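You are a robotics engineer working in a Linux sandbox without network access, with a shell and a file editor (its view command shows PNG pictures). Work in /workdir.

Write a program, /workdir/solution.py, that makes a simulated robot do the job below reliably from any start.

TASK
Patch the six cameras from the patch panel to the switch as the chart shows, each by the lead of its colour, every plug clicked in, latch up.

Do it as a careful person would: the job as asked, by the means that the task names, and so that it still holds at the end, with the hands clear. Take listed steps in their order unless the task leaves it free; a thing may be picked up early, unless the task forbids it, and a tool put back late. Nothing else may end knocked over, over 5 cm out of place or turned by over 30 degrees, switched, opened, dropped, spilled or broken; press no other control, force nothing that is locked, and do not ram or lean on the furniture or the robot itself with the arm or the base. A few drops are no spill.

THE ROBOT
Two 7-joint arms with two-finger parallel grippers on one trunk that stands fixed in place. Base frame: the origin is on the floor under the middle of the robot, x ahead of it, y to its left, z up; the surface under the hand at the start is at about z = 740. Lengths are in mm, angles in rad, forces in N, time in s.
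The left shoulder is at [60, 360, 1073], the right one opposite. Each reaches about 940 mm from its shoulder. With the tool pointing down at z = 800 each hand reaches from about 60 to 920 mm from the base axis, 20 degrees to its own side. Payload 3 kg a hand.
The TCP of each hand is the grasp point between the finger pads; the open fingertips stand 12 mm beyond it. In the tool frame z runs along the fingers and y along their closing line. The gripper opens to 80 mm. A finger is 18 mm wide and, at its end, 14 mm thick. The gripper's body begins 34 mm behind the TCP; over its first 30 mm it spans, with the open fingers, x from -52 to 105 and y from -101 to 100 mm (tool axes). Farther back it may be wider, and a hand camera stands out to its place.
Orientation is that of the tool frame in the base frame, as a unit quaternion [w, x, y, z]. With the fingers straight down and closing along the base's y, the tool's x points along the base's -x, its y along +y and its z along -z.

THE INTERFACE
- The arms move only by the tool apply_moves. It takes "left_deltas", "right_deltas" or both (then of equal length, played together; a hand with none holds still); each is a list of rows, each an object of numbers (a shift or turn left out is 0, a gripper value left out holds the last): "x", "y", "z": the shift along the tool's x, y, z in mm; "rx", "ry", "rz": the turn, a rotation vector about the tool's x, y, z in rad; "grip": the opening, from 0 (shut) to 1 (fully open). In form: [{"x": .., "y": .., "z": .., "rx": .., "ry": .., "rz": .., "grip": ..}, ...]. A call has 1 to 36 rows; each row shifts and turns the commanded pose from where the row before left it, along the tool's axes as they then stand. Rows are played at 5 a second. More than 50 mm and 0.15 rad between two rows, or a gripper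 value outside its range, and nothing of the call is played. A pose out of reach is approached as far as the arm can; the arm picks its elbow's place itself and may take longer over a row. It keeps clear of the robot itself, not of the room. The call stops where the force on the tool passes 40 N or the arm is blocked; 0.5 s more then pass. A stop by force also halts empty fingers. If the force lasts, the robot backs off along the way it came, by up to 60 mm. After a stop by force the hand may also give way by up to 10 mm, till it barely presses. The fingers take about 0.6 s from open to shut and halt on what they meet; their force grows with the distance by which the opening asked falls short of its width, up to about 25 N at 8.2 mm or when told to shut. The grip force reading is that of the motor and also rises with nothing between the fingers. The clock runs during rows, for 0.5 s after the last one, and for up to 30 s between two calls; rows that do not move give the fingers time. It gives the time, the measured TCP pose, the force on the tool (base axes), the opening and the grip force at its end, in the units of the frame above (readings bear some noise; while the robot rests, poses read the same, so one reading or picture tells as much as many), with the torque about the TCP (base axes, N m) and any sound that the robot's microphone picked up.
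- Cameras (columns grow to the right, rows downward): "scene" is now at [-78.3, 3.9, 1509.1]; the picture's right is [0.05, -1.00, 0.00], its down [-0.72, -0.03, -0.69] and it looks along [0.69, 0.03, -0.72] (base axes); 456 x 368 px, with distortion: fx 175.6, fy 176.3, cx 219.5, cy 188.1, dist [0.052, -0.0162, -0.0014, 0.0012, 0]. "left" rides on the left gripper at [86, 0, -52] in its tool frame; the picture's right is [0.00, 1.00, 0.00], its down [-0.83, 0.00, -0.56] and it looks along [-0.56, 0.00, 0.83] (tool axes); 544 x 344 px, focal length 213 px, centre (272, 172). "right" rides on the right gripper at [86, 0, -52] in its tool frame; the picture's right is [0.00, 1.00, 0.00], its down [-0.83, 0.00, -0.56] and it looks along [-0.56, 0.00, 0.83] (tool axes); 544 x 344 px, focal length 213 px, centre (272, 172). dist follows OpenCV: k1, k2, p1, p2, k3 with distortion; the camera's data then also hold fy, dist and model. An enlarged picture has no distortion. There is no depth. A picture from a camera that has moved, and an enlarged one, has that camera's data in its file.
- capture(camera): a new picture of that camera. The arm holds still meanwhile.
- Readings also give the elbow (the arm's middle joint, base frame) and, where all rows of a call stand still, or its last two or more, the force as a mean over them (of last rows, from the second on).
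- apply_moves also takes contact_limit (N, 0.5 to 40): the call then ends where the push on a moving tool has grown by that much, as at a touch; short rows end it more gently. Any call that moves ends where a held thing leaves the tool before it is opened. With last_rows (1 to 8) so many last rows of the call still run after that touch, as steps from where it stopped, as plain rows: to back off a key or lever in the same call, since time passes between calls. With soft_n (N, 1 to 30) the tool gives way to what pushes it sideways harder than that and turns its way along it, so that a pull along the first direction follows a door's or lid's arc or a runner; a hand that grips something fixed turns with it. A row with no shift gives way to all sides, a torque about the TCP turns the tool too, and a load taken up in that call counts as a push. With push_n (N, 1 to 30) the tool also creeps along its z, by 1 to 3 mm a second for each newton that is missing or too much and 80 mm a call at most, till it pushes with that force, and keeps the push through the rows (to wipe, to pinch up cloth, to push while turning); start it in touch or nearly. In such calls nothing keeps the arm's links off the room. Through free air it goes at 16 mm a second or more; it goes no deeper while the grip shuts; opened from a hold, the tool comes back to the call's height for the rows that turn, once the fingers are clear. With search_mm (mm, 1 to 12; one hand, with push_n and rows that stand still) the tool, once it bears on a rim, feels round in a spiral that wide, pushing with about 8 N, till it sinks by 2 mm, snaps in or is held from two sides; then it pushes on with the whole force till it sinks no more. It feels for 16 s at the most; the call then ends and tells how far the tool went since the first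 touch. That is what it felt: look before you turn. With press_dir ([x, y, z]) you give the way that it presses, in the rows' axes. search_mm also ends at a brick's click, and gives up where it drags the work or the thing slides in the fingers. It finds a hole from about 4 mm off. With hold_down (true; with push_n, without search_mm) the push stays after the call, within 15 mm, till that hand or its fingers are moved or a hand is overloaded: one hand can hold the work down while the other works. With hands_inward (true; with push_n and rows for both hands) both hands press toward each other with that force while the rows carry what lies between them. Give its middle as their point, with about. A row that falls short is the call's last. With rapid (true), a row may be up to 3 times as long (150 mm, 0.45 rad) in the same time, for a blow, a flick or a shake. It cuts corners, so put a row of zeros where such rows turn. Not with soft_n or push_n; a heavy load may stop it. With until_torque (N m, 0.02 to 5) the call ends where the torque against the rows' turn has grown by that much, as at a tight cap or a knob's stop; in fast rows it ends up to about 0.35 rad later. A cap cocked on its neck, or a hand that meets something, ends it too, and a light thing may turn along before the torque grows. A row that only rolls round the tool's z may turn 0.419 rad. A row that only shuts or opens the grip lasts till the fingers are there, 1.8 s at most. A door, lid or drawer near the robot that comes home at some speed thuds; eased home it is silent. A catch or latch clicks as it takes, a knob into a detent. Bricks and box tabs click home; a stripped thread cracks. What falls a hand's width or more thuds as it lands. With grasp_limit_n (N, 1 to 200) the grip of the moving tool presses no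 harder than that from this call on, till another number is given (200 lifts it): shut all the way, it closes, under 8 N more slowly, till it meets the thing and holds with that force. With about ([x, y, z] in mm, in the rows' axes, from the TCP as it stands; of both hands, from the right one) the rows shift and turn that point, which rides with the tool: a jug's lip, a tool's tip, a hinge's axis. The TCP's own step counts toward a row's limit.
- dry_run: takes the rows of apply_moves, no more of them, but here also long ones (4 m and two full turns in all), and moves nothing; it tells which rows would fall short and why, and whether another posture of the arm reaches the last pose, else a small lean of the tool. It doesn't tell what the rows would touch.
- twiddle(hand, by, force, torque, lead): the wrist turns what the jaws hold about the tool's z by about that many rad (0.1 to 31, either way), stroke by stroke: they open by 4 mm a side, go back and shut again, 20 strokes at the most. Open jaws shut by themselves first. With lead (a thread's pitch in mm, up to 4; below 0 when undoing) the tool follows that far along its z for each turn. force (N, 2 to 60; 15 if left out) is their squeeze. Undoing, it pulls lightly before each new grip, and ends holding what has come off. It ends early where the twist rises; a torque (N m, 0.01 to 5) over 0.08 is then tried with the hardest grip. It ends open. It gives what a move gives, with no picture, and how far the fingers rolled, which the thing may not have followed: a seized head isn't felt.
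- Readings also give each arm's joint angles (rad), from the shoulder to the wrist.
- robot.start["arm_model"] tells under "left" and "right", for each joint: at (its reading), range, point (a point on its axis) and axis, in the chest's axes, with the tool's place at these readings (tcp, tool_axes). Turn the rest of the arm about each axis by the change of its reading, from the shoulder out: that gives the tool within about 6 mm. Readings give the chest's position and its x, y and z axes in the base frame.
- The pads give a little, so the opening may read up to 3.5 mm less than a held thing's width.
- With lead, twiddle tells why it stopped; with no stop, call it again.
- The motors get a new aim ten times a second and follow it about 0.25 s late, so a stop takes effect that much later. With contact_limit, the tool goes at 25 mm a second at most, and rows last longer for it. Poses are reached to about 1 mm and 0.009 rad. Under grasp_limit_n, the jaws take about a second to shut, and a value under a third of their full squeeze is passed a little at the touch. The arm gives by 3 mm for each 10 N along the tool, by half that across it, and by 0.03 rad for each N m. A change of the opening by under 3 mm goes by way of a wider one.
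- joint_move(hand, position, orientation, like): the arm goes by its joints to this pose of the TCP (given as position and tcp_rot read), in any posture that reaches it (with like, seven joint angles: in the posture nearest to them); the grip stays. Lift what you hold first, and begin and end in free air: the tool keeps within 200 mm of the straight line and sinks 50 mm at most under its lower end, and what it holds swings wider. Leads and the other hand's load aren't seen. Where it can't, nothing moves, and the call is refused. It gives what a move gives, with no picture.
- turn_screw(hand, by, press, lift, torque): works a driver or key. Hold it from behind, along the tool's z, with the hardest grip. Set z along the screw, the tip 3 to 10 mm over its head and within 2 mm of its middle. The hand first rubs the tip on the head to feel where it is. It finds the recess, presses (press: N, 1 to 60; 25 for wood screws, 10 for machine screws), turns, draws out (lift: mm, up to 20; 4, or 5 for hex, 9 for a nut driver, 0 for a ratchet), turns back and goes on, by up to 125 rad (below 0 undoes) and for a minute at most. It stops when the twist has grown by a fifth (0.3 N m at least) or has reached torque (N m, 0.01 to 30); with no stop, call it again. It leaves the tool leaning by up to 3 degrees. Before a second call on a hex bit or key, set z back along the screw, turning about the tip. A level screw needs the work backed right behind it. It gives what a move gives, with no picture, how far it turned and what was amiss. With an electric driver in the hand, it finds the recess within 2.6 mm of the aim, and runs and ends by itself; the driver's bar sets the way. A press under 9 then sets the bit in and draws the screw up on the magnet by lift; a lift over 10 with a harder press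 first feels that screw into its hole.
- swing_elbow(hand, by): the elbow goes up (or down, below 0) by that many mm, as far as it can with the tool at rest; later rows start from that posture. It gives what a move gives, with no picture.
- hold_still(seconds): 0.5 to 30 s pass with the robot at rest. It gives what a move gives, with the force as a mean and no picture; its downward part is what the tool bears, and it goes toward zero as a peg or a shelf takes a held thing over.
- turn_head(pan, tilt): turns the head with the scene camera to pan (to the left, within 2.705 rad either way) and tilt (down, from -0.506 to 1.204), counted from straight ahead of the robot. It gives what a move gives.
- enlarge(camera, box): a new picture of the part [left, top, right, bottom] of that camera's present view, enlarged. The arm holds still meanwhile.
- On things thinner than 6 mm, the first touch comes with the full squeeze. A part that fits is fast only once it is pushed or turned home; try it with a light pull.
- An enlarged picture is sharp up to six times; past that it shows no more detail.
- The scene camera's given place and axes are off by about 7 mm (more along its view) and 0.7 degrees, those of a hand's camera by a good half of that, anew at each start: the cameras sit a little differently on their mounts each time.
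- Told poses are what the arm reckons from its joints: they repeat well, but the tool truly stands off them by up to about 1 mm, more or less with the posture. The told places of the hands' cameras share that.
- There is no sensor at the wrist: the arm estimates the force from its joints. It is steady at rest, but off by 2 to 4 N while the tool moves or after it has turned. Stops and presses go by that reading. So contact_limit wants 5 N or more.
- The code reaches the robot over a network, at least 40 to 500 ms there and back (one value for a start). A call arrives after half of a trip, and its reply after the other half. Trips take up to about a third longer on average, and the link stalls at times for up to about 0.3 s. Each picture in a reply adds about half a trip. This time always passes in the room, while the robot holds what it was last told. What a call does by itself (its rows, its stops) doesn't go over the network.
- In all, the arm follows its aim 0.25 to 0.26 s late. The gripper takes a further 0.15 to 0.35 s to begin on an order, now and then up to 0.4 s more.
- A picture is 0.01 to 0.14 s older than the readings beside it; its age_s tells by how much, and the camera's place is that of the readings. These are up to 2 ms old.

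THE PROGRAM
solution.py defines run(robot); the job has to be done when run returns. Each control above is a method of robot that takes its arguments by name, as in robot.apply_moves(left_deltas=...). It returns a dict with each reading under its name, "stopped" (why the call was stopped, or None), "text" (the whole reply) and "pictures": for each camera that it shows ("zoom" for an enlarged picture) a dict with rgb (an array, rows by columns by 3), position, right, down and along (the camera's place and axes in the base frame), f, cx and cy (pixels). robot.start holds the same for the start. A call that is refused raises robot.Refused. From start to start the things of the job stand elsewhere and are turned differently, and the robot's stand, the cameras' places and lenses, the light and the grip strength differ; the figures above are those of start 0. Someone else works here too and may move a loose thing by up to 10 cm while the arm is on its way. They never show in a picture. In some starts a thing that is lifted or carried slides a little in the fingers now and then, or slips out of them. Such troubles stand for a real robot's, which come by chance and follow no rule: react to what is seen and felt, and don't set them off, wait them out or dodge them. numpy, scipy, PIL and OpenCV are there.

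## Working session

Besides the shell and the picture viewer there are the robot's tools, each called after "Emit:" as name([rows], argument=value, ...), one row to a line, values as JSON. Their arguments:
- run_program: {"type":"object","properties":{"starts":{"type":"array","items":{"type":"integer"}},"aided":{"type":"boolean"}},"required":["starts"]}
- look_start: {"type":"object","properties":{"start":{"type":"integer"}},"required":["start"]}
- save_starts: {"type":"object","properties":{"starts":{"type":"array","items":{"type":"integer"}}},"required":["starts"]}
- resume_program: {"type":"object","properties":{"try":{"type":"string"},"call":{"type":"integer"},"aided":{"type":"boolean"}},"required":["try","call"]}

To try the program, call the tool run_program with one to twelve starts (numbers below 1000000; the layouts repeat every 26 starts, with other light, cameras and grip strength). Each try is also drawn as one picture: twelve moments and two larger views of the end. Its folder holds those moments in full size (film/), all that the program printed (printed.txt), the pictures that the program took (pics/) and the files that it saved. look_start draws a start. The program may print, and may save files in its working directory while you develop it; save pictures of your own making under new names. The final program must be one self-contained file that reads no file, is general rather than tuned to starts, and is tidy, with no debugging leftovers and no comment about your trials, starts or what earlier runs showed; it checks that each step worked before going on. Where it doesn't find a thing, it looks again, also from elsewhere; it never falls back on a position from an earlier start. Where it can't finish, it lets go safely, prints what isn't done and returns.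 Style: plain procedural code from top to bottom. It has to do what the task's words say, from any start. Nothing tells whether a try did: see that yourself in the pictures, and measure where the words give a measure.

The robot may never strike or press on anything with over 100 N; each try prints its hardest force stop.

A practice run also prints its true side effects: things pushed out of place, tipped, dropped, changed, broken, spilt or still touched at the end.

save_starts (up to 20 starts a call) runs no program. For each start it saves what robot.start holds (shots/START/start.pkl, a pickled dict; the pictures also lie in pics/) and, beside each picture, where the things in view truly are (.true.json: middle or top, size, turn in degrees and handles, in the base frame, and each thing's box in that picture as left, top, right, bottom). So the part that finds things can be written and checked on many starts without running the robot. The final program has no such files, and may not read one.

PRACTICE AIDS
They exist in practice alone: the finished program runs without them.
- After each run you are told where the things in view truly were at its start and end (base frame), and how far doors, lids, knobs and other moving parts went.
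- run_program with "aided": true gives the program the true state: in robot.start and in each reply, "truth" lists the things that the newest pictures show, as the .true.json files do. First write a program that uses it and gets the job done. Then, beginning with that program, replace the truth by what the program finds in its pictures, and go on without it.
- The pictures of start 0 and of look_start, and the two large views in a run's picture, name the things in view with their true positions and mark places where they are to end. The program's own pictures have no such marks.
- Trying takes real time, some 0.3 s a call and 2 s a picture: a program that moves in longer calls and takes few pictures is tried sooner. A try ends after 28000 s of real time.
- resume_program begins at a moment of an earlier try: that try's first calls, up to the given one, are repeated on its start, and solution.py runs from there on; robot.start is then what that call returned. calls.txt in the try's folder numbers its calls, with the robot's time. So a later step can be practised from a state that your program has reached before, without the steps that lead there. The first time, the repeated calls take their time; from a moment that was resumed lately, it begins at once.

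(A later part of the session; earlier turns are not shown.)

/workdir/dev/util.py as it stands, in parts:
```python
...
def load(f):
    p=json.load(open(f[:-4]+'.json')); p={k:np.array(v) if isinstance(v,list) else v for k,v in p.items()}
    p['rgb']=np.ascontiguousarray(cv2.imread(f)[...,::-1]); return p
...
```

Emit:
run_program(starts=[416,417,418,419,420,421,422,423,424,425,426,427])

```text
start 416: the program ran to its end; ended at 1141 s after 704 calls; force stops 0; side effects: none; picture: runs/040_start416/film.png
truly, at the start (base frame, mm): orange patch lead middle [589.0, -218.0, 751.0]; first orange patch plug middle [568.0, -76.0, 753.0], turned 0.0 degrees; second orange patch plug middle [611.0, -76.0, 753.0], turned 0.0 degrees; purple patch lead middle [520.0, 169.0, 751.0]; first purple patch plug middle [499.0, 27.0, 753.0], turned 180.0 degrees; second purple patch plug middle [541.0, 27.0, 753.0], turned 180.0 degrees; red patch lead middle [659.0, -218.0, 751.0]; first red patch plug middle [638.0, -76.0, 753.0], turned 0.0 degrees; second red patch plug middle [681.0, -76.0, 753.0], turned 0.0 degrees; white patch lead middle [590.0, 169.0, 751.0]; first white patch plug middle [569.0, 27.0, 753.0], turned 180.0 degrees; second white patch plug middle [611.0, 27.0, 753.0], turned 180.0 degrees; pink patch lead middle [660.0, 169.0, 751.0]; first pink patch plug middle [639.0, 27.0, 753.0], turned 180.0 degrees; second pink patch plug middle [681.0, 27.0, 753.0], turned 180.0 degrees; teal patch lead middle [519.0, -218.0, 751.0]
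truly, at the end (base frame, mm): orange patch lead middle [596.0, 54.0, 770.0]; first orange patch plug middle [727.0, 167.0, 786.0], turned -90.0 degrees; second orange patch plug middle [727.0, -49.0, 786.0], turned -90.0 degrees; purple patch lead middle [599.0, 27.0, 774.0]; first purple patch plug middle [727.0, -105.0, 786.0], turned -90.0 degrees; second purple patch plug middle [727.0, 139.0, 786.0], turned -90.0 degrees; red patch lead middle [589.0, 43.0, 767.0]; first red patch plug middle [727.0, 111.0, 786.0], turned -90.0 degrees; second red patch plug middle [727.0, -21.0, 786.0], turned -90.0 degrees; white patch lead middle [599.0, -38.0, 770.0]; first white patch plug middle [727.0, -161.0, 786.0], turned -90.0 degrees; second white patch plug middle [727.0, 83.0, 786.0], turned -90.0 degrees; pink patch lead middle [589.0, -4.0, 766.0]; first pink patch plug middle [727.0, -77.0, 786.0], turned -90.0 degrees; second pink patch plug middle [727.0, 55.0, 786.0], turned -90.0 degrees; teal patch lead middle [596.0, -90.0, 770.0]
All six leads are patched; every plug is fast and shows in its jack.

start 417: the program ran to its end; ended at 1236 s after 711 calls; force stops 0; side effects: none; picture: runs/040_start417/film.png
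truly, at the start (base frame, mm): orange patch lead middle [597.0, -109.0, 751.0]; first orange patch plug middle [577.0, 32.0, 753.0], turned -1.0 degrees; second orange patch plug middle [619.0, 32.0, 753.0], turned -1.0 degrees; purple patch lead middle [530.0, 278.0, 751.0]; first purple patch plug middle [508.0, 136.0, 753.0], turned 179.0 degrees; second purple patch plug middle [550.0, 136.0, 753.0], turned 179.0 degrees; red patch lead middle [667.0, -110.0, 751.0]; first red patch plug middle [647.0, 32.0, 753.0], turned -1.0 degrees; second red patch plug middle [689.0, 31.0, 753.0], turned -1.0 degrees; white patch lead middle [600.0, 277.0, 751.0]; first white patch plug middle [578.0, 136.0, 753.0], turned 179.0 degrees; second white patch plug middle [620.0, 135.0, 753.0], turned 179.0 degrees; pink patch lead middle [670.0, 276.0, 751.0]; first pink patch plug middle [648.0, 135.0, 753.0], turned 179.0 degrees; second pink patch plug middle [690.0, 135.0, 753.0], turned 179.0 degrees; teal patch lead middle [527.0, -109.0, 751.0]
truly, at the end (base frame, mm): orange patch lead middle [605.0, 166.0, 771.0]; first orange patch plug middle [737.0, 274.0, 786.0], turned -91.0 degrees; second orange patch plug middle [735.0, 58.0, 786.0], turned -91.0 degrees; purple patch lead middle [607.0, 127.0, 774.0]; first purple patch plug middle [735.0, 2.0, 786.0], turned -91.0 degrees; second purple patch plug middle [737.0, 246.0, 786.0], turned -91.0 degrees; red patch lead middle [599.0, 151.0, 766.0]; first red patch plug middle [737.0, 218.0, 786.0], turned -91.0 degrees; second red patch plug middle [736.0, 86.0, 786.0], turned -91.0 degrees; white patch lead middle [607.0, 71.0, 770.0]; first white patch plug middle [734.0, -54.0, 786.0], turned -91.0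 degrees; second white patch plug middle [737.0, 190.0, 786.0], turned -91.0 degrees; pink patch lead middle [598.0, 105.0, 766.0]; first pink patch plug middle [735.0, 30.0, 786.0], turned -91.0 degrees; second pink patch plug middle [736.0, 162.0, 786.0], turned -91.0 degrees; teal patch lead middle [604.0, 23.0, 770.0]
All six leads are patched; every plug is fast and shows in its jack.

start 418: the program ran to its end; ended at 1082 s after 685 calls; force stops 0; side effects: none; picture: runs/040_start418/film.png
truly, at the start (base frame, mm): orange patch lead middle [605.0, -177.0, 751.0]; first orange patch plug middle [579.0, -36.0, 753.0], turned 2.0 degrees; second orange patch plug middle [621.0, -35.0, 753.0], turned 2.0 degrees; purple patch lead middle [521.0, 207.0, 751.0]; first purple patch plug middle [505.0, 64.0, 753.0], turned -178.0 degrees; second purple patch plug middle [547.0, 66.0, 753.0], turned -178.0 degrees; red patch lead middle [675.0, -174.0, 751.0]; first red patch plug middle [649.0, -34.0, 753.0], turned 2.0 degrees; second red patch plug middle [691.0, -32.0, 753.0], turned 2.0 degrees; white patch lead middle [591.0, 209.0, 751.0]; first white patch plug middle [575.0, 67.0, 753.0], turned -178.0 degrees; second white patch plug middle [617.0, 69.0, 753.0], turned -178.0 degrees; pink patch lead middle [661.0, 212.0, 751.0]; first pink patch plug middle [645.0, 70.0, 753.0], turned -178.0 degrees; second pink patch plug middle [687.0, 71.0, 753.0], turned -178.0 degrees; teal patch lead middle [535.0, -180.0, 751.0]
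truly, at the end (base frame, mm): orange patch lead middle [602.0, 94.0, 769.0]; first orange patch plug middle [728.0, 213.0, 786.0], turned -88.0 degrees; second orange patch plug middle [736.0, -3.0, 786.0], turned -88.0 degrees; purple patch lead middle [605.0, 67.0, 774.0]; first purple patch plug middle [738.0, -59.0, 786.0], turned -88.0 degrees; second purple patch plug middle [729.0, 185.0, 786.0], turned -88.0 degrees; red patch lead middle [595.0, 83.0, 767.0]; first red patch plug middle [730.0, 157.0, 786.0], turned -88.0 degrees; second red patch plug middle [735.0, 25.0, 786.0], turned -88.0 degrees; white patch lead middle [608.0, 3.0, 770.0]; first white patch plug middle [740.0, -115.0, 786.0], turned -88.0 degrees; second white patch plug middle [731.0, 129.0, 786.0], turned -88.0 degrees; pink patch lead middle [597.0, 37.0, 766.0]; first pink patch plug middle [737.0, -31.0, 786.0], turned -88.0 degrees; second pink patch plug middle [732.0, 101.0, 786.0], turned -88.0 degrees; teal patch lead middle [607.0, -45.0, 769.0]
All six leads are patched; every plug is fast and shows in its jack.

start 419: the program ran to its end; ended at 2017 s after 1162 calls; force stops 1, the hardest at 40 N; side effects: none; picture: runs/040_start419/film.png
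truly, at the start (base frame, mm): orange patch lead middle [603.0, -316.0, 751.0]; first orange patch plug middle [583.0, -174.0, 753.0], turned -1.0 degrees; second orange patch plug middle [625.0, -175.0, 753.0], turned -1.0 degrees; purple patch lead middle [537.0, 71.0, 751.0]; first purple patch plug middle [515.0, -70.0, 753.0], turned 179.0 degrees; second purple patch plug middle [557.0, -71.0, 753.0], turned 179.0 degrees; red patch lead middle [673.0, -317.0, 751.0]; first red patch plug middle [653.0, -175.0, 753.0], turned -1.0 degrees; second red patch plug middle [695.0, -176.0, 753.0], turned -1.0 degrees; white patch lead middle [607.0, 70.0, 751.0]; first white patch plug middle [585.0, -71.0, 753.0], turned 179.0 degrees; second white patch plug middle [627.0, -72.0, 753.0], turned 179.0 degrees; pink patch lead middle [678.0, 69.0, 751.0]; first pink patch plug middle [655.0, -72.0, 753.0], turned 179.0 degrees; second pink patch plug middle [697.0, -72.0, 753.0], turned 179.0 degrees; teal patch lead middle [533.0, -315.0, 751.0]
truly, at the end (base frame, mm): orange patch lead middle [612.0, -46.0, 772.0]; first orange patch plug middle [745.0, 67.0, 786.0], turned -91.0 degrees; second orange patch plug middle [742.0, -149.0, 786.0], turned -91.0 degrees; purple patch lead middle [614.0, -81.0, 776.0]; first purple patch plug middle [742.0, -205.0, 786.0], turned -91.0 degrees; red patch lead middle [606.0, -53.0, 768.0]; first red patch plug middle [744.0, 11.0, 786.0], turned -91.0 degrees; second red patch plug middle [743.0, -121.0, 786.0], turned -91.0 degrees; white patch lead middle [644.0, -141.0, 782.0]; first white patch plug middle [741.0, -261.0, 786.0], turned -91.0 degrees; second white patch plug middle [744.0, -17.0, 786.0],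 turned -91.0 degrees; pink patch lead middle [605.0, -108.0, 767.0]; first pink patch plug middle [742.0, -177.0, 786.0], turned -91.0 degrees; second pink patch plug middle [744.0, -45.0, 786.0], turned -91.0 degrees; teal patch lead middle [612.0, -189.0, 772.0]; first teal patch plug middle [743.0, -73.0, 786.0], turned -91.0 degrees
All six leads are patched; every plug is fast and shows in its jack.

start 420: the program ran to its end; ended at 1339 s after 702 calls; force stops 0; side effects: none; picture: runs/040_start420/film.png
truly, at the start (base frame, mm): orange patch lead middle [650.0, -225.0, 751.0]; first orange patch plug middle [627.0, -83.0, 753.0], turned 1.0 degrees; second orange patch plug middle [669.0, -83.0, 753.0], turned 1.0 degrees; purple patch lead middle [574.0, 161.0, 751.0]; first purple patch plug middle [555.0, 19.0, 753.0], turned -179.0 degrees; second purple patch plug middle [597.0, 20.0, 753.0], turned -179.0 degrees; red patch lead middle [720.0, -224.0, 751.0]; first red patch plug middle [697.0, -82.0, 753.0], turned 1.0 degrees; second red patch plug middle [739.0, -82.0, 753.0], turned 1.0 degrees; white patch lead middle [644.0, 162.0, 751.0]; first white patch plug middle [625.0, 20.0, 753.0], turned -179.0 degrees; second white patch plug middle [667.0, 21.0, 753.0], turned -179.0 degrees; pink patch lead middle [714.0, 163.0, 751.0]; first pink patch plug middle [695.0, 21.0, 753.0], turned -179.0 degrees; second pink patch plug middle [737.0, 22.0, 753.0], turned -179.0 degrees; teal patch lead middle [580.0, -226.0, 751.0]
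truly, at the end (base frame, mm): orange patch lead middle [651.0, 49.0, 770.0]; first orange patch plug middle [782.0, 162.0, 786.0], turned -89.0 degrees; second orange patch plug middle [784.0, -54.0, 786.0], turned -89.0 degrees; purple patch lead middle [655.0, 15.0, 773.0]; first purple patch plug middle [785.0, -110.0, 786.0], turned -89.0 degrees; second purple patch plug middle [782.0, 134.0, 786.0], turned -89.0 degrees; red patch lead middle [646.0, 35.0, 766.0]; first red patch plug middle [782.0, 106.0, 786.0], turned -89.0 degrees; second red patch plug middle [784.0, -26.0, 786.0], turned -89.0 degrees; white patch lead middle [656.0, -44.0, 769.0]; first white patch plug middle [786.0, -166.0, 786.0], turned -89.0 degrees; second white patch plug middle [783.0, 78.0, 786.0], turned -89.0 degrees; pink patch lead middle [647.0, -10.0, 766.0]; first pink patch plug middle [785.0, -82.0, 786.0], turned -89.0 degrees; second pink patch plug middle [783.0, 50.0, 786.0], turned -89.0 degrees; teal patch lead middle [654.0, -96.0, 769.0]
All six leads are patched; every plug is fast and shows in its jack.

start 421: the program ran to its end; ended at 1175 s after 715 calls; force stops 0; side effects: none; picture: runs/040_start421/film.png
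truly, at the start (base frame, mm): orange patch lead middle [640.0, -123.0, 751.0]; first orange patch plug middle [626.0, 20.0, 753.0], turned -3.0 degrees; second orange patch plug middle [668.0, 18.0, 753.0], turned -3.0 degrees; purple patch lead middle [589.0, 267.0, 751.0]; first purple patch plug middle [561.0, 126.0, 753.0], turned 177.0 degrees; second purple patch plug middle [603.0, 124.0, 753.0], turned 177.0 degrees; red patch lead middle [710.0, -126.0, 751.0]; first red patch plug middle [696.0, 16.0, 753.0], turned -3.0 degrees; second red patch plug middle [738.0, 14.0, 753.0], turned -3.0 degrees; white patch lead middle [658.0, 263.0, 751.0]; first white patch plug middle [631.0, 123.0, 753.0], turned 177.0 degrees; second white patch plug middle [673.0, 121.0, 753.0], turned 177.0 degrees; pink patch lead middle [728.0, 260.0, 751.0]; first pink patch plug middle [701.0, 120.0, 753.0], turned 177.0 degrees; second pink patch plug middle [743.0, 118.0, 753.0], turned 177.0 degrees; teal patch lead middle [570.0, -119.0, 751.0]
truly, at the end (base frame, mm): orange patch lead middle [659.0, 151.0, 771.0]; first orange patch plug middle [796.0, 256.0, 786.0], turned -93.0 degrees; second orange patch plug middle [785.0, 40.0, 786.0], turned -93.0 degrees; purple patch lead middle [660.0, 117.0, 773.0]; first purple patch plug middle [783.0, -16.0, 786.0], turned -93.0 degrees; second purple patch plug middle [794.0, 228.0, 786.0], turned -93.0 degrees; red patch lead middle [653.0, 137.0, 766.0]; first red patch plug middle [793.0, 200.0, 786.0], turned -93.0 degrees; second red patch plug middle [787.0, 68.0, 786.0], turned -93.0 degrees; white patch lead middle [658.0, 57.0, 770.0]; first white patch plug middle [780.0, -72.0, 786.0], turned -93.0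 degrees; second white patch plug middle [792.0, 172.0, 786.0], turned -93.0 degrees; pink patch lead middle [650.0, 91.0, 766.0]; first pink patch plug middle [784.0, 12.0, 786.0], turned -93.0 degrees; second pink patch plug middle [790.0, 144.0, 786.0], turned -93.0 degrees; teal patch lead middle [652.0, 11.0, 770.0]
All six leads are patched; every plug is fast and shows in its jack.

start 422: the program ran to its end; ended at 1137 s after 712 calls; force stops 0; side effects: none; picture: runs/040_start422/film.png
truly, at the start (base frame, mm): orange patch lead middle [609.0, -171.0, 751.0]; first orange patch plug middle [590.0, -29.0, 753.0], turned -1.0 degrees; second orange patch plug middle [632.0, -30.0, 753.0], turned -1.0 degrees; purple patch lead middle [545.0, 217.0, 751.0]; first purple patch plug middle [522.0, 75.0, 753.0], turned 179.0 degrees; second purple patch plug middle [564.0, 75.0, 753.0], turned 179.0 degrees; red patch lead middle [679.0, -172.0, 751.0]; first red patch plug middle [660.0, -30.0, 753.0], turned -1.0 degrees; second red patch plug middle [702.0, -31.0, 753.0], turned -1.0 degrees; white patch lead middle [615.0, 215.0, 751.0]; first white patch plug middle [592.0, 74.0, 753.0], turned 179.0 degrees; second white patch plug middle [634.0, 74.0, 753.0], turned 179.0 degrees; pink patch lead middle [685.0, 214.0, 751.0]; first pink patch plug middle [662.0, 73.0, 753.0], turned 179.0 degrees; second pink patch plug middle [704.0, 72.0, 753.0], turned 179.0 degrees; teal patch lead middle [539.0, -170.0, 751.0]
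truly, at the end (base frame, mm): orange patch lead middle [620.0, 101.0, 769.0]; first orange patch plug middle [752.0, 212.0, 786.0], turned -91.0 degrees; second orange patch plug middle [749.0, -4.0, 786.0], turned -91.0 degrees; purple patch lead middle [622.0, 74.0, 774.0]; first purple patch plug middle [748.0, -60.0, 786.0], turned -91.0 degrees; second purple patch plug middle [752.0, 184.0, 786.0], turned -91.0 degrees; red patch lead middle [613.0, 89.0, 767.0]; first red patch plug middle [751.0, 156.0, 786.0], turned -91.0 degrees; second red patch plug middle [749.0, 24.0, 786.0], turned -91.0 degrees; white patch lead middle [621.0, 9.0, 770.0]; first white patch plug middle [747.0, -116.0, 786.0], turned -91.0 degrees; second white patch plug middle [751.0, 128.0, 786.0], turned -91.0 degrees; pink patch lead middle [612.0, 43.0, 766.0]; first pink patch plug middle [748.0, -32.0, 786.0], turned -91.0 degrees; second pink patch plug middle [750.0, 100.0, 786.0], turned -91.0 degrees; teal patch lead middle [617.0, -41.0, 770.0]
All six leads are patched; every plug is fast and shows in its jack.

start 423: the program ran to its end; ended at 1292 s after 715 calls; force stops 0; side effects: none; picture: runs/040_start423/film.png
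truly, at the start (base frame, mm): orange patch lead middle [603.0, -282.0, 751.0]; first orange patch plug middle [582.0, -140.0, 753.0], turned 0.0 degrees; second orange patch plug middle [624.0, -140.0, 753.0], turned 0.0 degrees; purple patch lead middle [531.0, 104.0, 751.0]; first purple patch plug middle [511.0, -37.0, 753.0], turned -180.0 degrees; second purple patch plug middle [553.0, -37.0, 753.0], turned -180.0 degrees; red patch lead middle [673.0, -281.0, 751.0]; first red patch plug middle [652.0, -140.0, 753.0], turned 0.0 degrees; second red patch plug middle [694.0, -140.0, 753.0], turned 0.0 degrees; white patch lead middle [601.0, 105.0, 751.0]; first white patch plug middle [581.0, -37.0, 753.0], turned -180.0 degrees; second white patch plug middle [623.0, -37.0, 753.0], turned -180.0 degrees; pink patch lead middle [671.0, 105.0, 751.0]; first pink patch plug middle [651.0, -37.0, 753.0], turned -180.0 degrees; second pink patch plug middle [693.0, -36.0, 753.0], turned -180.0 degrees; teal patch lead middle [533.0, -282.0, 751.0]
truly, at the end (base frame, mm): orange patch lead middle [608.0, -9.0, 770.0]; first orange patch plug middle [739.0, 104.0, 786.0], turned -90.0 degrees; second orange patch plug middle [740.0, -112.0, 786.0], turned -90.0 degrees; purple patch lead middle [611.0, -43.0, 773.0]; first purple patch plug middle [741.0, -168.0, 786.0], turned -90.0 degrees; second purple patch plug middle [739.0, 76.0, 786.0], turned -90.0 degrees; red patch lead middle [603.0, -22.0, 766.0]; first red patch plug middle [740.0, 48.0, 786.0], turned -90.0 degrees; second red patch plug middle [740.0, -84.0, 786.0], turned -90.0 degrees; white patch lead middle [612.0, -102.0, 770.0]; first white patch plug middle [741.0, -224.0, 786.0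], turned -90.0 degrees; second white patch plug middle [740.0, 20.0, 786.0], turned -90.0 degrees; pink patch lead middle [603.0, -68.0, 766.0]; first pink patch plug middle [740.0, -140.0, 786.0], turned -90.0 degrees; second pink patch plug middle [740.0, -8.0, 786.0], turned -90.0 degrees; teal patch lead middle [609.0, -149.0, 769.0]
All six leads are patched; every plug is fast and shows in its jack.

start 424: the program ran to its end; ended at 1324 s after 683 calls; force stops 0; side effects: none; picture: runs/040_start424/film.png
truly, at the start (base frame, mm): orange patch lead middle [649.0, -226.0, 751.0]; first orange patch plug middle [623.0, -85.0, 753.0], turned 2.0 degrees; second orange patch plug middle [665.0, -83.0, 753.0], turned 2.0 degrees; purple patch lead middle [564.0, 158.0, 751.0]; first purple patch plug middle [549.0, 16.0, 753.0], turned -178.0 degrees; second purple patch plug middle [591.0, 17.0, 753.0], turned -178.0 degrees; red patch lead middle [719.0, -223.0, 751.0]; first red patch plug middle [693.0, -82.0, 753.0], turned 2.0 degrees; second red patch plug middle [735.0, -81.0, 753.0], turned 2.0 degrees; white patch lead middle [634.0, 160.0, 751.0]; first white patch plug middle [619.0, 18.0, 753.0], turned -178.0 degrees; second white patch plug middle [661.0, 20.0, 753.0], turned -178.0 degrees; pink patch lead middle [704.0, 163.0, 751.0]; first pink patch plug middle [689.0, 21.0, 753.0], turned -178.0 degrees; second pink patch plug middle [731.0, 23.0, 753.0], turned -178.0 degrees; teal patch lead middle [579.0, -228.0, 751.0]
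truly, at the end (base frame, mm): orange patch lead middle [645.0, 48.0, 769.0]; first orange patch plug middle [771.0, 165.0, 786.0], turned -88.0 degrees; second orange patch plug middle [780.0, -51.0, 786.0], turned -88.0 degrees; purple patch lead middle [650.0, 21.0, 774.0]; first purple patch plug middle [782.0, -107.0, 786.0], turned -88.0 degrees; second purple patch plug middle [772.0, 137.0, 786.0], turned -88.0 degrees; red patch lead middle [639.0, 35.0, 767.0]; first red patch plug middle [773.0, 109.0, 786.0], turned -88.0 degrees; second red patch plug middle [779.0, -23.0, 786.0], turned -88.0 degrees; white patch lead middle [651.0, -46.0, 769.0]; first white patch plug middle [784.0, -163.0, 786.0], turned -88.0 degrees; second white patch plug middle [774.0, 81.0, 786.0], turned -88.0 degrees; pink patch lead middle [641.0, -11.0, 766.0]; first pink patch plug middle [781.0, -79.0, 786.0], turned -88.0 degrees; second pink patch plug middle [776.0, 53.0, 786.0], turned -88.0 degrees; teal patch lead middle [652.0, -101.0, 769.0]
All six leads are patched; every plug is fast and shows in its jack.

start 425: the program ran to its end; ended at 1466 s after 710 calls; force stops 0; side effects: none; picture: runs/040_start425/film.png
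truly, at the start (base frame, mm): orange patch lead middle [592.0, -329.0, 751.0]; first orange patch plug middle [573.0, -187.0, 753.0], turned -1.0 degrees; second orange patch plug middle [615.0, -188.0, 753.0], turned -1.0 degrees; purple patch lead middle [527.0, 58.0, 751.0]; first purple patch plug middle [504.0, -83.0, 753.0], turned 179.0 degrees; second purple patch plug middle [546.0, -83.0, 753.0], turned 179.0 degrees; red patch lead middle [662.0, -330.0, 751.0]; first red patch plug middle [643.0, -188.0, 753.0], turned -1.0 degrees; second red patch plug middle [685.0, -189.0, 753.0], turned -1.0 degrees; white patch lead middle [597.0, 57.0, 751.0]; first white patch plug middle [574.0, -84.0, 753.0], turned 179.0 degrees; second white patch plug middle [616.0, -84.0, 753.0], turned 179.0 degrees; pink patch lead middle [667.0, 56.0, 751.0]; first pink patch plug middle [644.0, -85.0, 753.0], turned 179.0 degrees; second pink patch plug middle [686.0, -85.0, 753.0], turned 179.0 degrees; teal patch lead middle [522.0, -328.0, 751.0]
truly, at the end (base frame, mm): orange patch lead middle [602.0, -58.0, 769.0]; first orange patch plug middle [734.0, 54.0, 786.0], turned -91.0 degrees; second orange patch plug middle [731.0, -162.0, 786.0], turned -91.0 degrees; purple patch lead middle [604.0, -86.0, 774.0]; first purple patch plug middle [730.0, -218.0, 786.0], turned -91.0 degrees; second purple patch plug middle [734.0, 26.0, 786.0], turned -91.0 degrees; red patch lead middle [595.0, -69.0, 767.0]; first red patch plug middle [733.0, -2.0, 786.0], turned -91.0 degrees; second red patch plug middle [732.0, -134.0, 786.0], turned -91.0 degrees; white patch lead middle [603.0, -149.0, 769.0]; first white patch plug middle [730.0, -274.0, 786.0],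 turned -91.0 degrees; second white patch plug middle [733.0, -30.0, 786.0], turned -91.0 degrees; pink patch lead middle [594.0, -115.0, 766.0]; first pink patch plug middle [731.0, -190.0, 786.0], turned -91.0 degrees; second pink patch plug middle [733.0, -58.0, 786.0], turned -91.0 degrees; teal patch lead middle [599.0, -195.0, 769.0]
All six leads are patched; every plug is fast and shows in its jack.

start 426: the program ran to its end; ended at 1402 s after 764 calls; force stops 0; side effects: none; picture: runs/040_start426/film.png
truly, at the start (base frame, mm): orange patch lead middle [595.0, -316.0, 751.0]; first orange patch plug middle [579.0, -174.0, 753.0], turned -2.0 degrees; second orange patch plug middle [621.0, -176.0, 753.0], turned -2.0 degrees; purple patch lead middle [540.0, 73.0, 751.0]; first purple patch plug middle [513.0, -68.0, 753.0], turned 178.0 degrees; second purple patch plug middle [555.0, -70.0, 753.0], turned 178.0 degrees; red patch lead middle [665.0, -319.0, 751.0]; first red patch plug middle [649.0, -177.0, 753.0], turned -2.0 degrees; second red patch plug middle [691.0, -178.0, 753.0], turned -2.0 degrees; white patch lead middle [610.0, 70.0, 751.0]; first white patch plug middle [583.0, -71.0, 753.0], turned 178.0 degrees; second white patch plug middle [625.0, -72.0, 753.0], turned 178.0 degrees; pink patch lead middle [680.0, 67.0, 751.0]; first pink patch plug middle [653.0, -73.0, 753.0], turned 178.0 degrees; second pink patch plug middle [695.0, -75.0, 753.0], turned 178.0 degrees; teal patch lead middle [525.0, -313.0, 751.0]
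truly, at the end (base frame, mm): orange patch lead middle [612.0, -48.0, 771.0]; first orange patch plug middle [747.0, 64.0, 786.0], turned -92.0 degrees; second orange patch plug middle [738.0, -152.0, 786.0], turned -92.0 degrees; purple patch lead middle [613.0, -74.0, 773.0]; first purple patch plug middle [736.0, -208.0, 786.0], turned -92.0 degrees; second purple patch plug middle [746.0, 36.0, 786.0], turned -92.0 degrees; red patch lead middle [611.0, -65.0, 768.0]; first red patch plug middle [745.0, 8.0, 786.0], turned -92.0 degrees; second red patch plug middle [739.0, -124.0, 786.0], turned -92.0 degrees; white patch lead middle [611.0, -137.0, 769.0]; first white patch plug middle [734.0, -264.0, 786.0], turned -92.0 degrees; second white patch plug middle [744.0, -20.0, 786.0], turned -92.0 degrees; pink patch lead middle [603.0, -103.0, 766.0]; first pink patch plug middle [737.0, -180.0, 786.0], turned -92.0 degrees; second pink patch plug middle [742.0, -48.0, 786.0], turned -92.0 degrees; teal patch lead middle [606.0, -183.0, 769.0]
All six leads are patched; every plug is fast and shows in its jack.

start 427: the program ran to its end; ended at 1420 s after 749 calls; force stops 0; side effects: none; picture: runs/040_start427/film.png
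truly, at the start (base frame, mm): orange patch lead middle [596.0, -179.0, 751.0]; first orange patch plug middle [579.0, -37.0, 753.0], turned -1.0 degrees; second orange patch plug middle [621.0, -38.0, 753.0], turned -1.0 degrees; purple patch lead middle [535.0, 209.0, 751.0]; first purple patch plug middle [511.0, 68.0, 753.0], turned 179.0 degrees; second purple patch plug middle [553.0, 67.0, 753.0], turned 179.0 degrees; red patch lead middle [666.0, -181.0, 751.0]; first red patch plug middle [649.0, -39.0, 753.0], turned -1.0 degrees; second red patch plug middle [691.0, -40.0, 753.0], turned -1.0 degrees; white patch lead middle [605.0, 207.0, 751.0]; first white patch plug middle [581.0, 66.0, 753.0], turned 179.0 degrees; second white patch plug middle [623.0, 65.0, 753.0], turned 179.0 degrees; pink patch lead middle [675.0, 206.0, 751.0]; first pink patch plug middle [651.0, 65.0, 753.0], turned 179.0 degrees; second pink patch plug middle [693.0, 64.0, 753.0], turned 179.0 degrees; teal patch lead middle [526.0, -177.0, 751.0]
truly, at the end (base frame, mm): orange patch lead middle [610.0, 94.0, 769.0]; first orange patch plug middle [742.0, 203.0, 786.0], turned -91.0 degrees; second orange patch plug middle [738.0, -13.0, 786.0], turned -91.0 degrees; purple patch lead middle [612.0, 67.0, 774.0]; first purple patch plug middle [736.0, -69.0, 786.0], turned -91.0 degrees; second purple patch plug middle [742.0, 175.0, 786.0], turned -91.0 degrees; red patch lead middle [602.0, 81.0, 767.0]; first red patch plug middle [741.0, 147.0, 786.0], turned -91.0 degrees; second red patch plug middle [738.0, 15.0, 786.0], turned -91.0 degrees; white patch lead middle [610.0, 0.0, 770.0]; first white patch plug middle [735.0, -125.0, 786.0], turned -91.0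 degrees; second white patch plug middle [741.0, 119.0, 786.0], turned -91.0 degrees; pink patch lead middle [601.0, 35.0, 766.0]; first pink patch plug middle [737.0, -41.0, 786.0], turned -91.0 degrees; second pink patch plug middle [740.0, 91.0, 786.0], turned -91.0 degrees; teal patch lead middle [606.0, -46.0, 769.0]
All six leads are patched; every plug is fast and shows in its jack.
```

View /workdir/runs/040_start419/film.png

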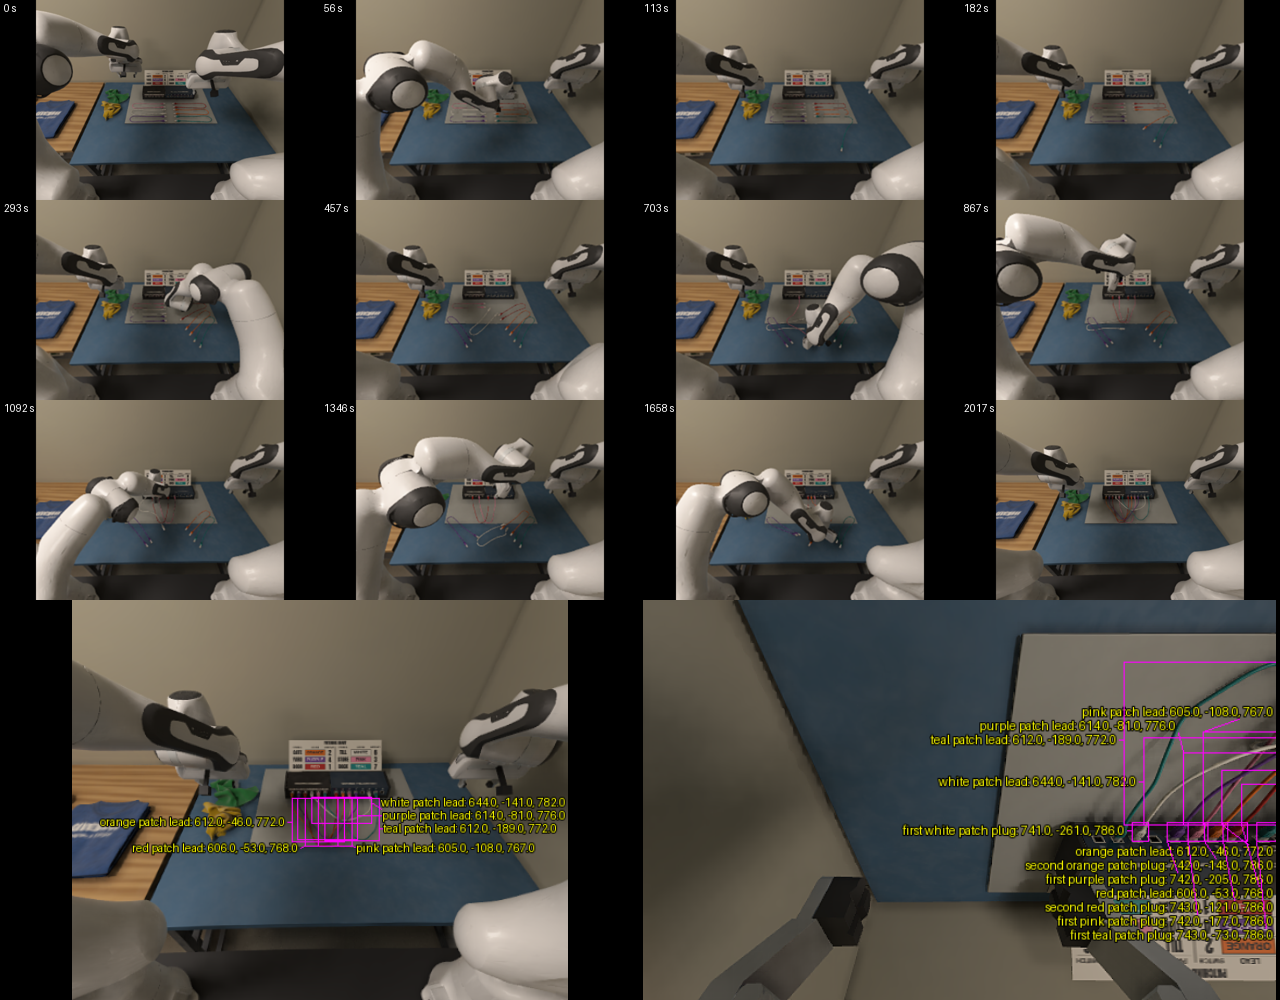

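```bash
cd /workdir/runs/040_start419; ls; ls film; ls pics | wc -l; ls pics | tail -5; head -c 1500 calls.txt; grep -n -i -E "stop|force" calls.txt | head -20 | cut -c1-300
```

```text
calls.txt
film
film.png
pics
printed.txt
solution.py
00_0s.png
01_56s.png
02_113s.png
03_182s.png
04_293s.png
05_457s.png
06_703s.png
07_867s.png
08_1092s.png
09_1346s.png
10_1658s.png
11_2017s.png
694
989_zoom.png
991_zoom.json
991_zoom.png
993_zoom.json
993_zoom.png
1 1.4 s apply_moves
2 3.6 s apply_moves
3 3.8 s enlarge
4 7.0 s apply_moves
5 8.4 s apply_moves
6 8.6 s enlarge
7 10.7 s apply_moves
8 10.8 s enlarge
9 13.3 s apply_moves
10 13.4 s enlarge
11 16.7 s apply_moves
12 16.8 s enlarge
13 19.1 s apply_moves
14 19.2 s enlarge
15 19.6 s enlarge
16 19.8 s enlarge
17 22.3 s apply_moves
18 25.0 s apply_moves
19 25.1 s enlarge
20 27.2 s apply_moves
21 27.4 s enlarge
22 29.8 s apply_moves
23 29.9 s enlarge
24 33.3 s apply_moves
25 33.4 s enlarge
26 35.6 s apply_moves
27 35.8 s enlarge
28 36.2 s enlarge
29 36.4 s enlarge
30 38.7 s apply_moves
31 38.8 s enlarge
32 39.1 s enlarge
33 42.8 s apply_moves
34 45.8 s apply_moves
35 46.0 s enlarge
36 55.7 s apply_moves
37 55.9 s enlarge
38 58.7 s apply_moves
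39 63.1 s apply_moves
40 63.2 s enlarge
41 63.4 s enlarge
42 70.1 s apply_moves
43 70.2 s enlarge
44 70.4 s enlarge
45 74.7 s apply_moves
46 78.4 s apply_moves
47 78.5 s enlarge
48 80.1 s apply_moves
49 80.2 s enlarge
50 83.8 s apply_moves
51 84.0 s enlarge
52 85.5 s apply_moves
53 87.5 s apply_moves
54 88.6 s apply_moves
55 91.4 s apply_moves
56 93.3 s apply_moves
57 94.5 s apply_moves
58 95.9 s apply_moves
59 97.6 s apply_moves
60 98.8 s apply_moves
61 100.2 s apply_moves
62 104.6 s apply_moves
63 108.3 s apply_moves
64 108.4 s enlarge
65 108.6 s enlarge
66 112.9 s apply_moves
67 117.2 s apply_moves
68 117.4 s enlarge
69 119.0 s apply_moves
70 119.1 s enlarge
71 122.5 s apply_moves
72 122.6 s enlarge
73 124.2 s apply_moves
74 126.2 s apply_mov
```

```bash
cd /workdir; cat > dev/ends.py <<'E'
import sys,glob,re,cv2,numpy as np
tiles=[]
for d in sorted(glob.glob('/workdir/runs/'+sys.argv[1])):
    ps=sorted(glob.glob(d+'/pics/*_zoom.png'),key=lambda p:int(p.split('/')[-1].split('_')[0]))
    for k in (-19,-7):
        im=cv2.resize(cv2.imread(ps[k]),(400,300))
        cv2.putText(im,d[-3:],(5,20),0,.7,(0,255,255),2); tiles.append(im)
while len(tiles)%4: tiles.append(0*tiles[0])
cv2.imwrite('/workdir/pics/ends.png',np.vstack([np.hstack(tiles[i:i+4]) for i in range(0,len(tiles),4)]))
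E
python3 dev/ends.py '040*'; cat > dev/svf.py <<'E'
import sys,glob,json,cv2,numpy as np
d,=glob.glob('/workdir/runs/'+sys.argv[1]); t0,t1=map(float,sys.argv[2:4])
T={int(l.split()[0]):float(l.split()[1]) for l in open(d+'/calls.txt')}
ps=sorted(glob.glob(d+'/pics/*_zoom.png'),key=lambda p:int(p.split('/')[-1].split('_')[0]))
tiles=[]
for p in ps:
    k=int(p.split('/')[-1].split('_')[0]); j=json.load(open(p[:-3]+'json'))
    if t0<=T[k]<=t1 and j['position'][2]>1080 and abs(j['right'][0])>.8:
        im=cv2.imread(p); im=cv2.rotate(im,cv2.ROTATE_90_CLOCKWISE if j['right'][0]<0 else cv2.ROTATE_90_COUNTERCLOCKWISE)
        im=cv2.resize(im,(290,460)); cv2.putText(im,'%d %ds'%(k,T[k]),(5,20),0,.6,(0,255,255),2); tiles.append(im)
print(len(tiles))
while len(tiles)%6: tiles.append(0*tiles[0])
cv2.imwrite('/workdir/pics/m4.png',np.vstack([np.hstack(tiles[i:i+6]) for i in range(0,len(tiles),6)]))
E
python3 dev/svf.py 040_start419 290 760
```

```text
Traceback (most recent call last):
  File "/workdir/dev/svf.py", line 8, in <module>
    if t0<=T[k]<=t1 and j['position'][2]>1080 and abs(j['right'][0])>.8:
           ~^^^
KeyError: 1165
```

View /workdir/pics/ends.png

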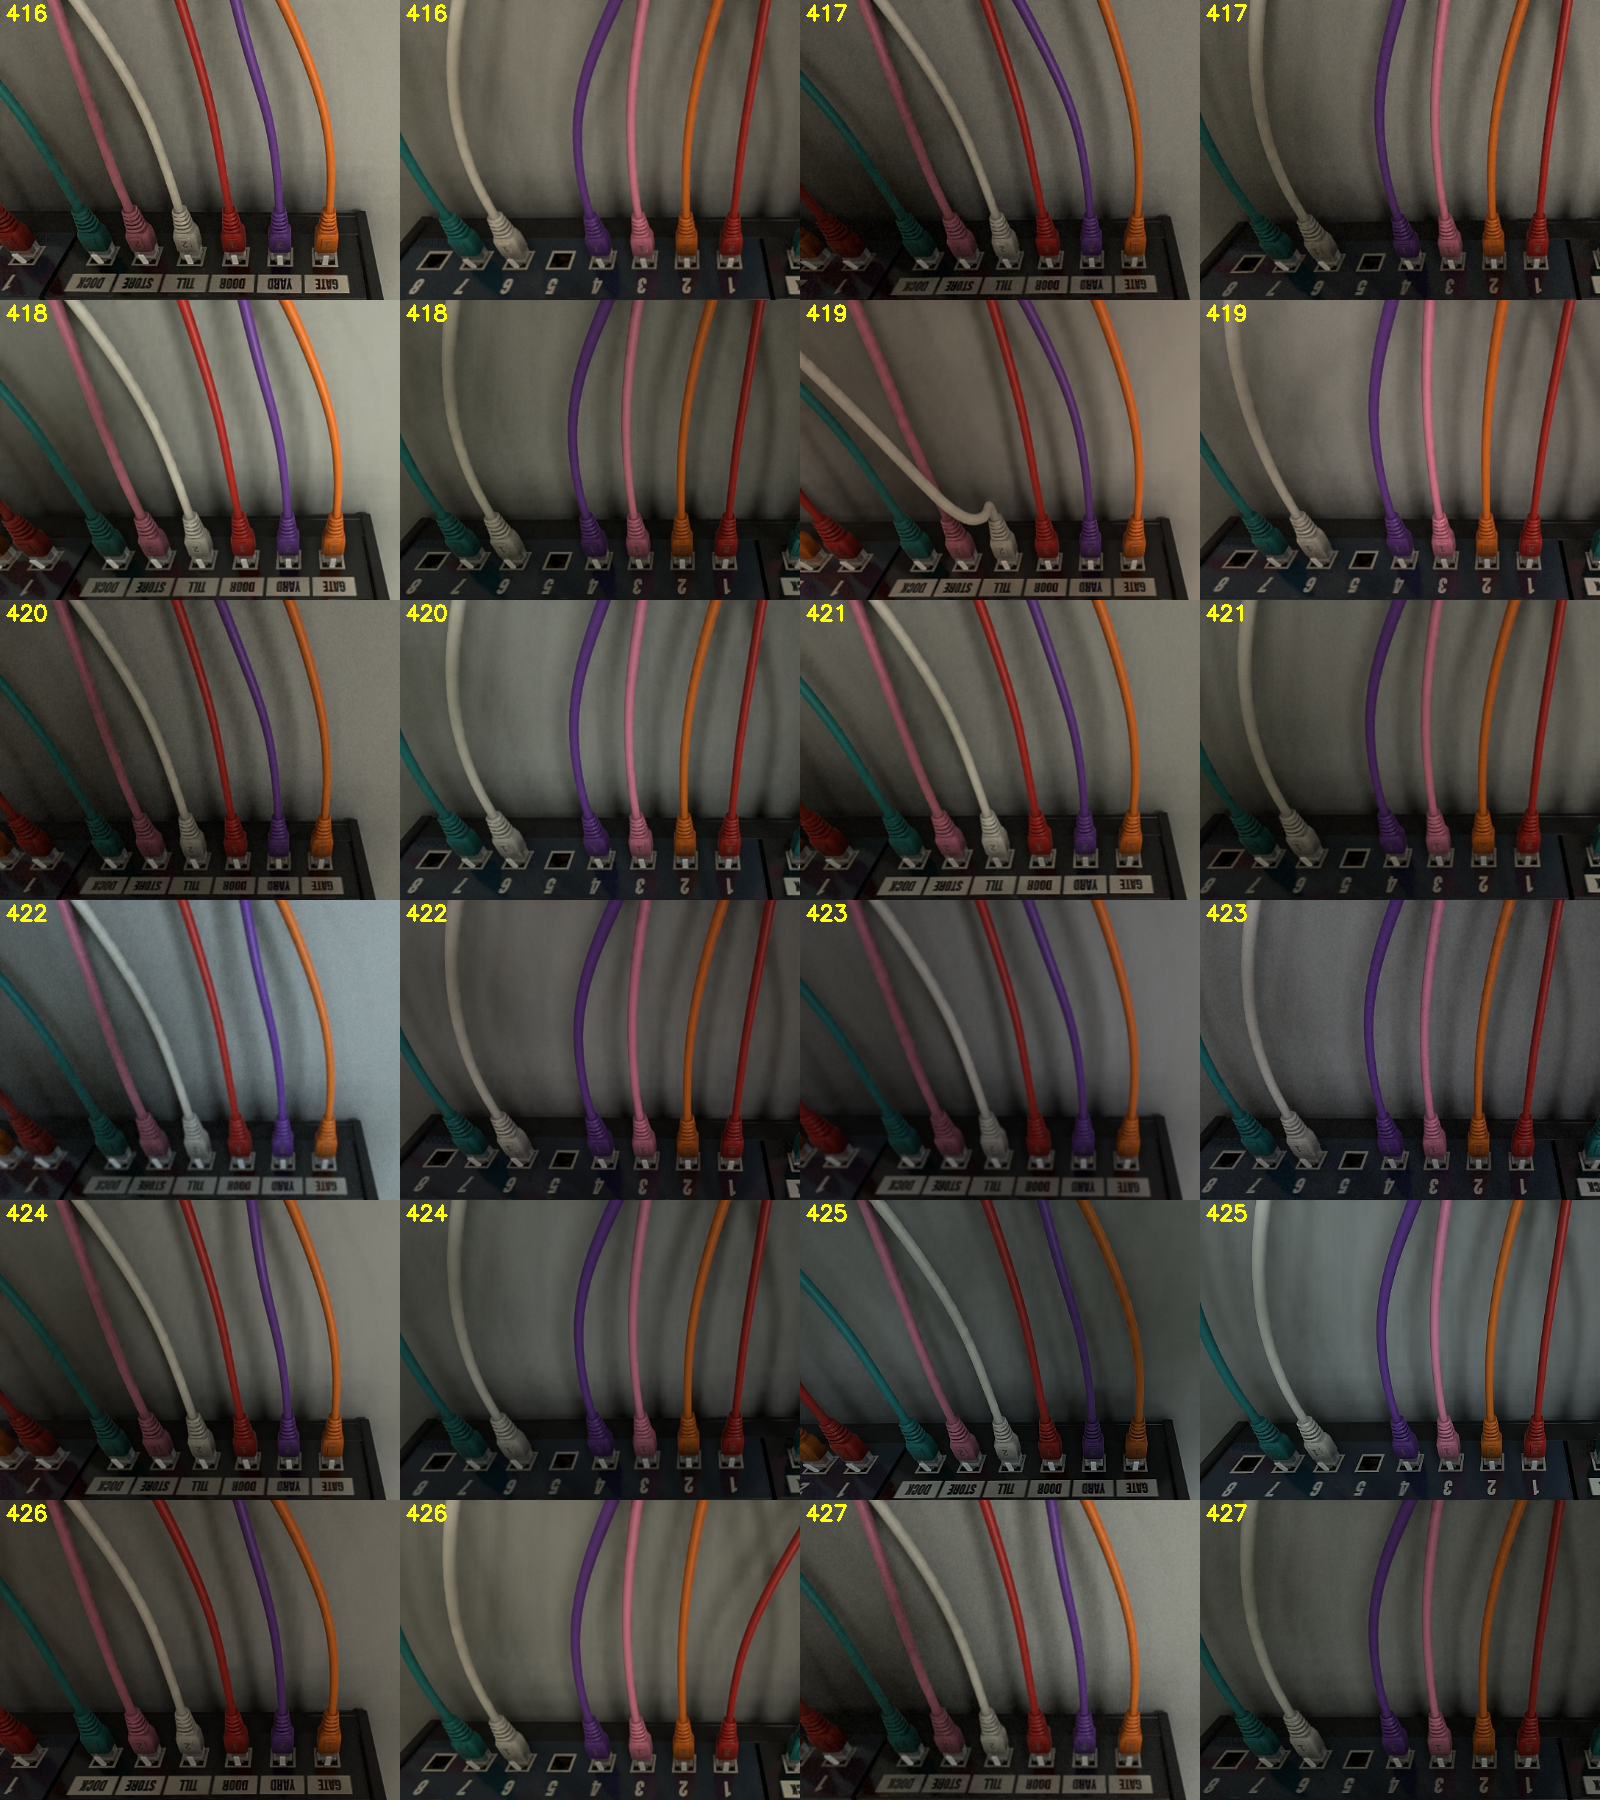

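View /workdir/pics/m4.png

```text
The path /workdir/pics/m4.png does not exist. Please provide a valid path.
```

```bash
cd /workdir; cat > dev/svf.py <<'E'
import sys,glob,json,cv2,numpy as np
d,=glob.glob('/workdir/runs/'+sys.argv[1]); t0,t1=map(float,sys.argv[2:4])
calls=[(int(l.split()[0]),float(l.split()[1])) for l in open(d+'/calls.txt') if 'enlarge' in l]
ps=sorted(glob.glob(d+'/pics/*_zoom.png'),key=lambda p:int(p.split('/')[-1].split('_')[0]))
print(len(calls),len(ps))
tiles=[]
for p,(k,t) in zip(ps,calls):
    j=json.load(open(p[:-3]+'json'))
    wide=j['position'][2]>1040 and abs(j['right'][0])>.8
    if t0<=t<=t1 and (wide or len(sys.argv)>4):
        im=cv2.imread(p)
        if wide: im=cv2.rotate(im,cv2.ROTATE_90_CLOCKWISE if j['right'][0]<0 else cv2.ROTATE_90_COUNTERCLOCKWISE)
        im=cv2.resize(im,(290,460) if len(sys.argv)<5 else (300,300)); cv2.putText(im,'%d %ds'%(k,t),(5,20),0,.6,(0,255,255),2); tiles.append(im)
print(len(tiles))
while len(tiles)%6: tiles.append(0*tiles[0])
cv2.imwrite('/workdir/pics/m4.png',np.vstack([np.hstack(tiles[i:i+6]) for i in range(0,len(tiles),6)]))
E
python3 dev/svf.py 040_start419 290 900
```

```text
344 344
27
```

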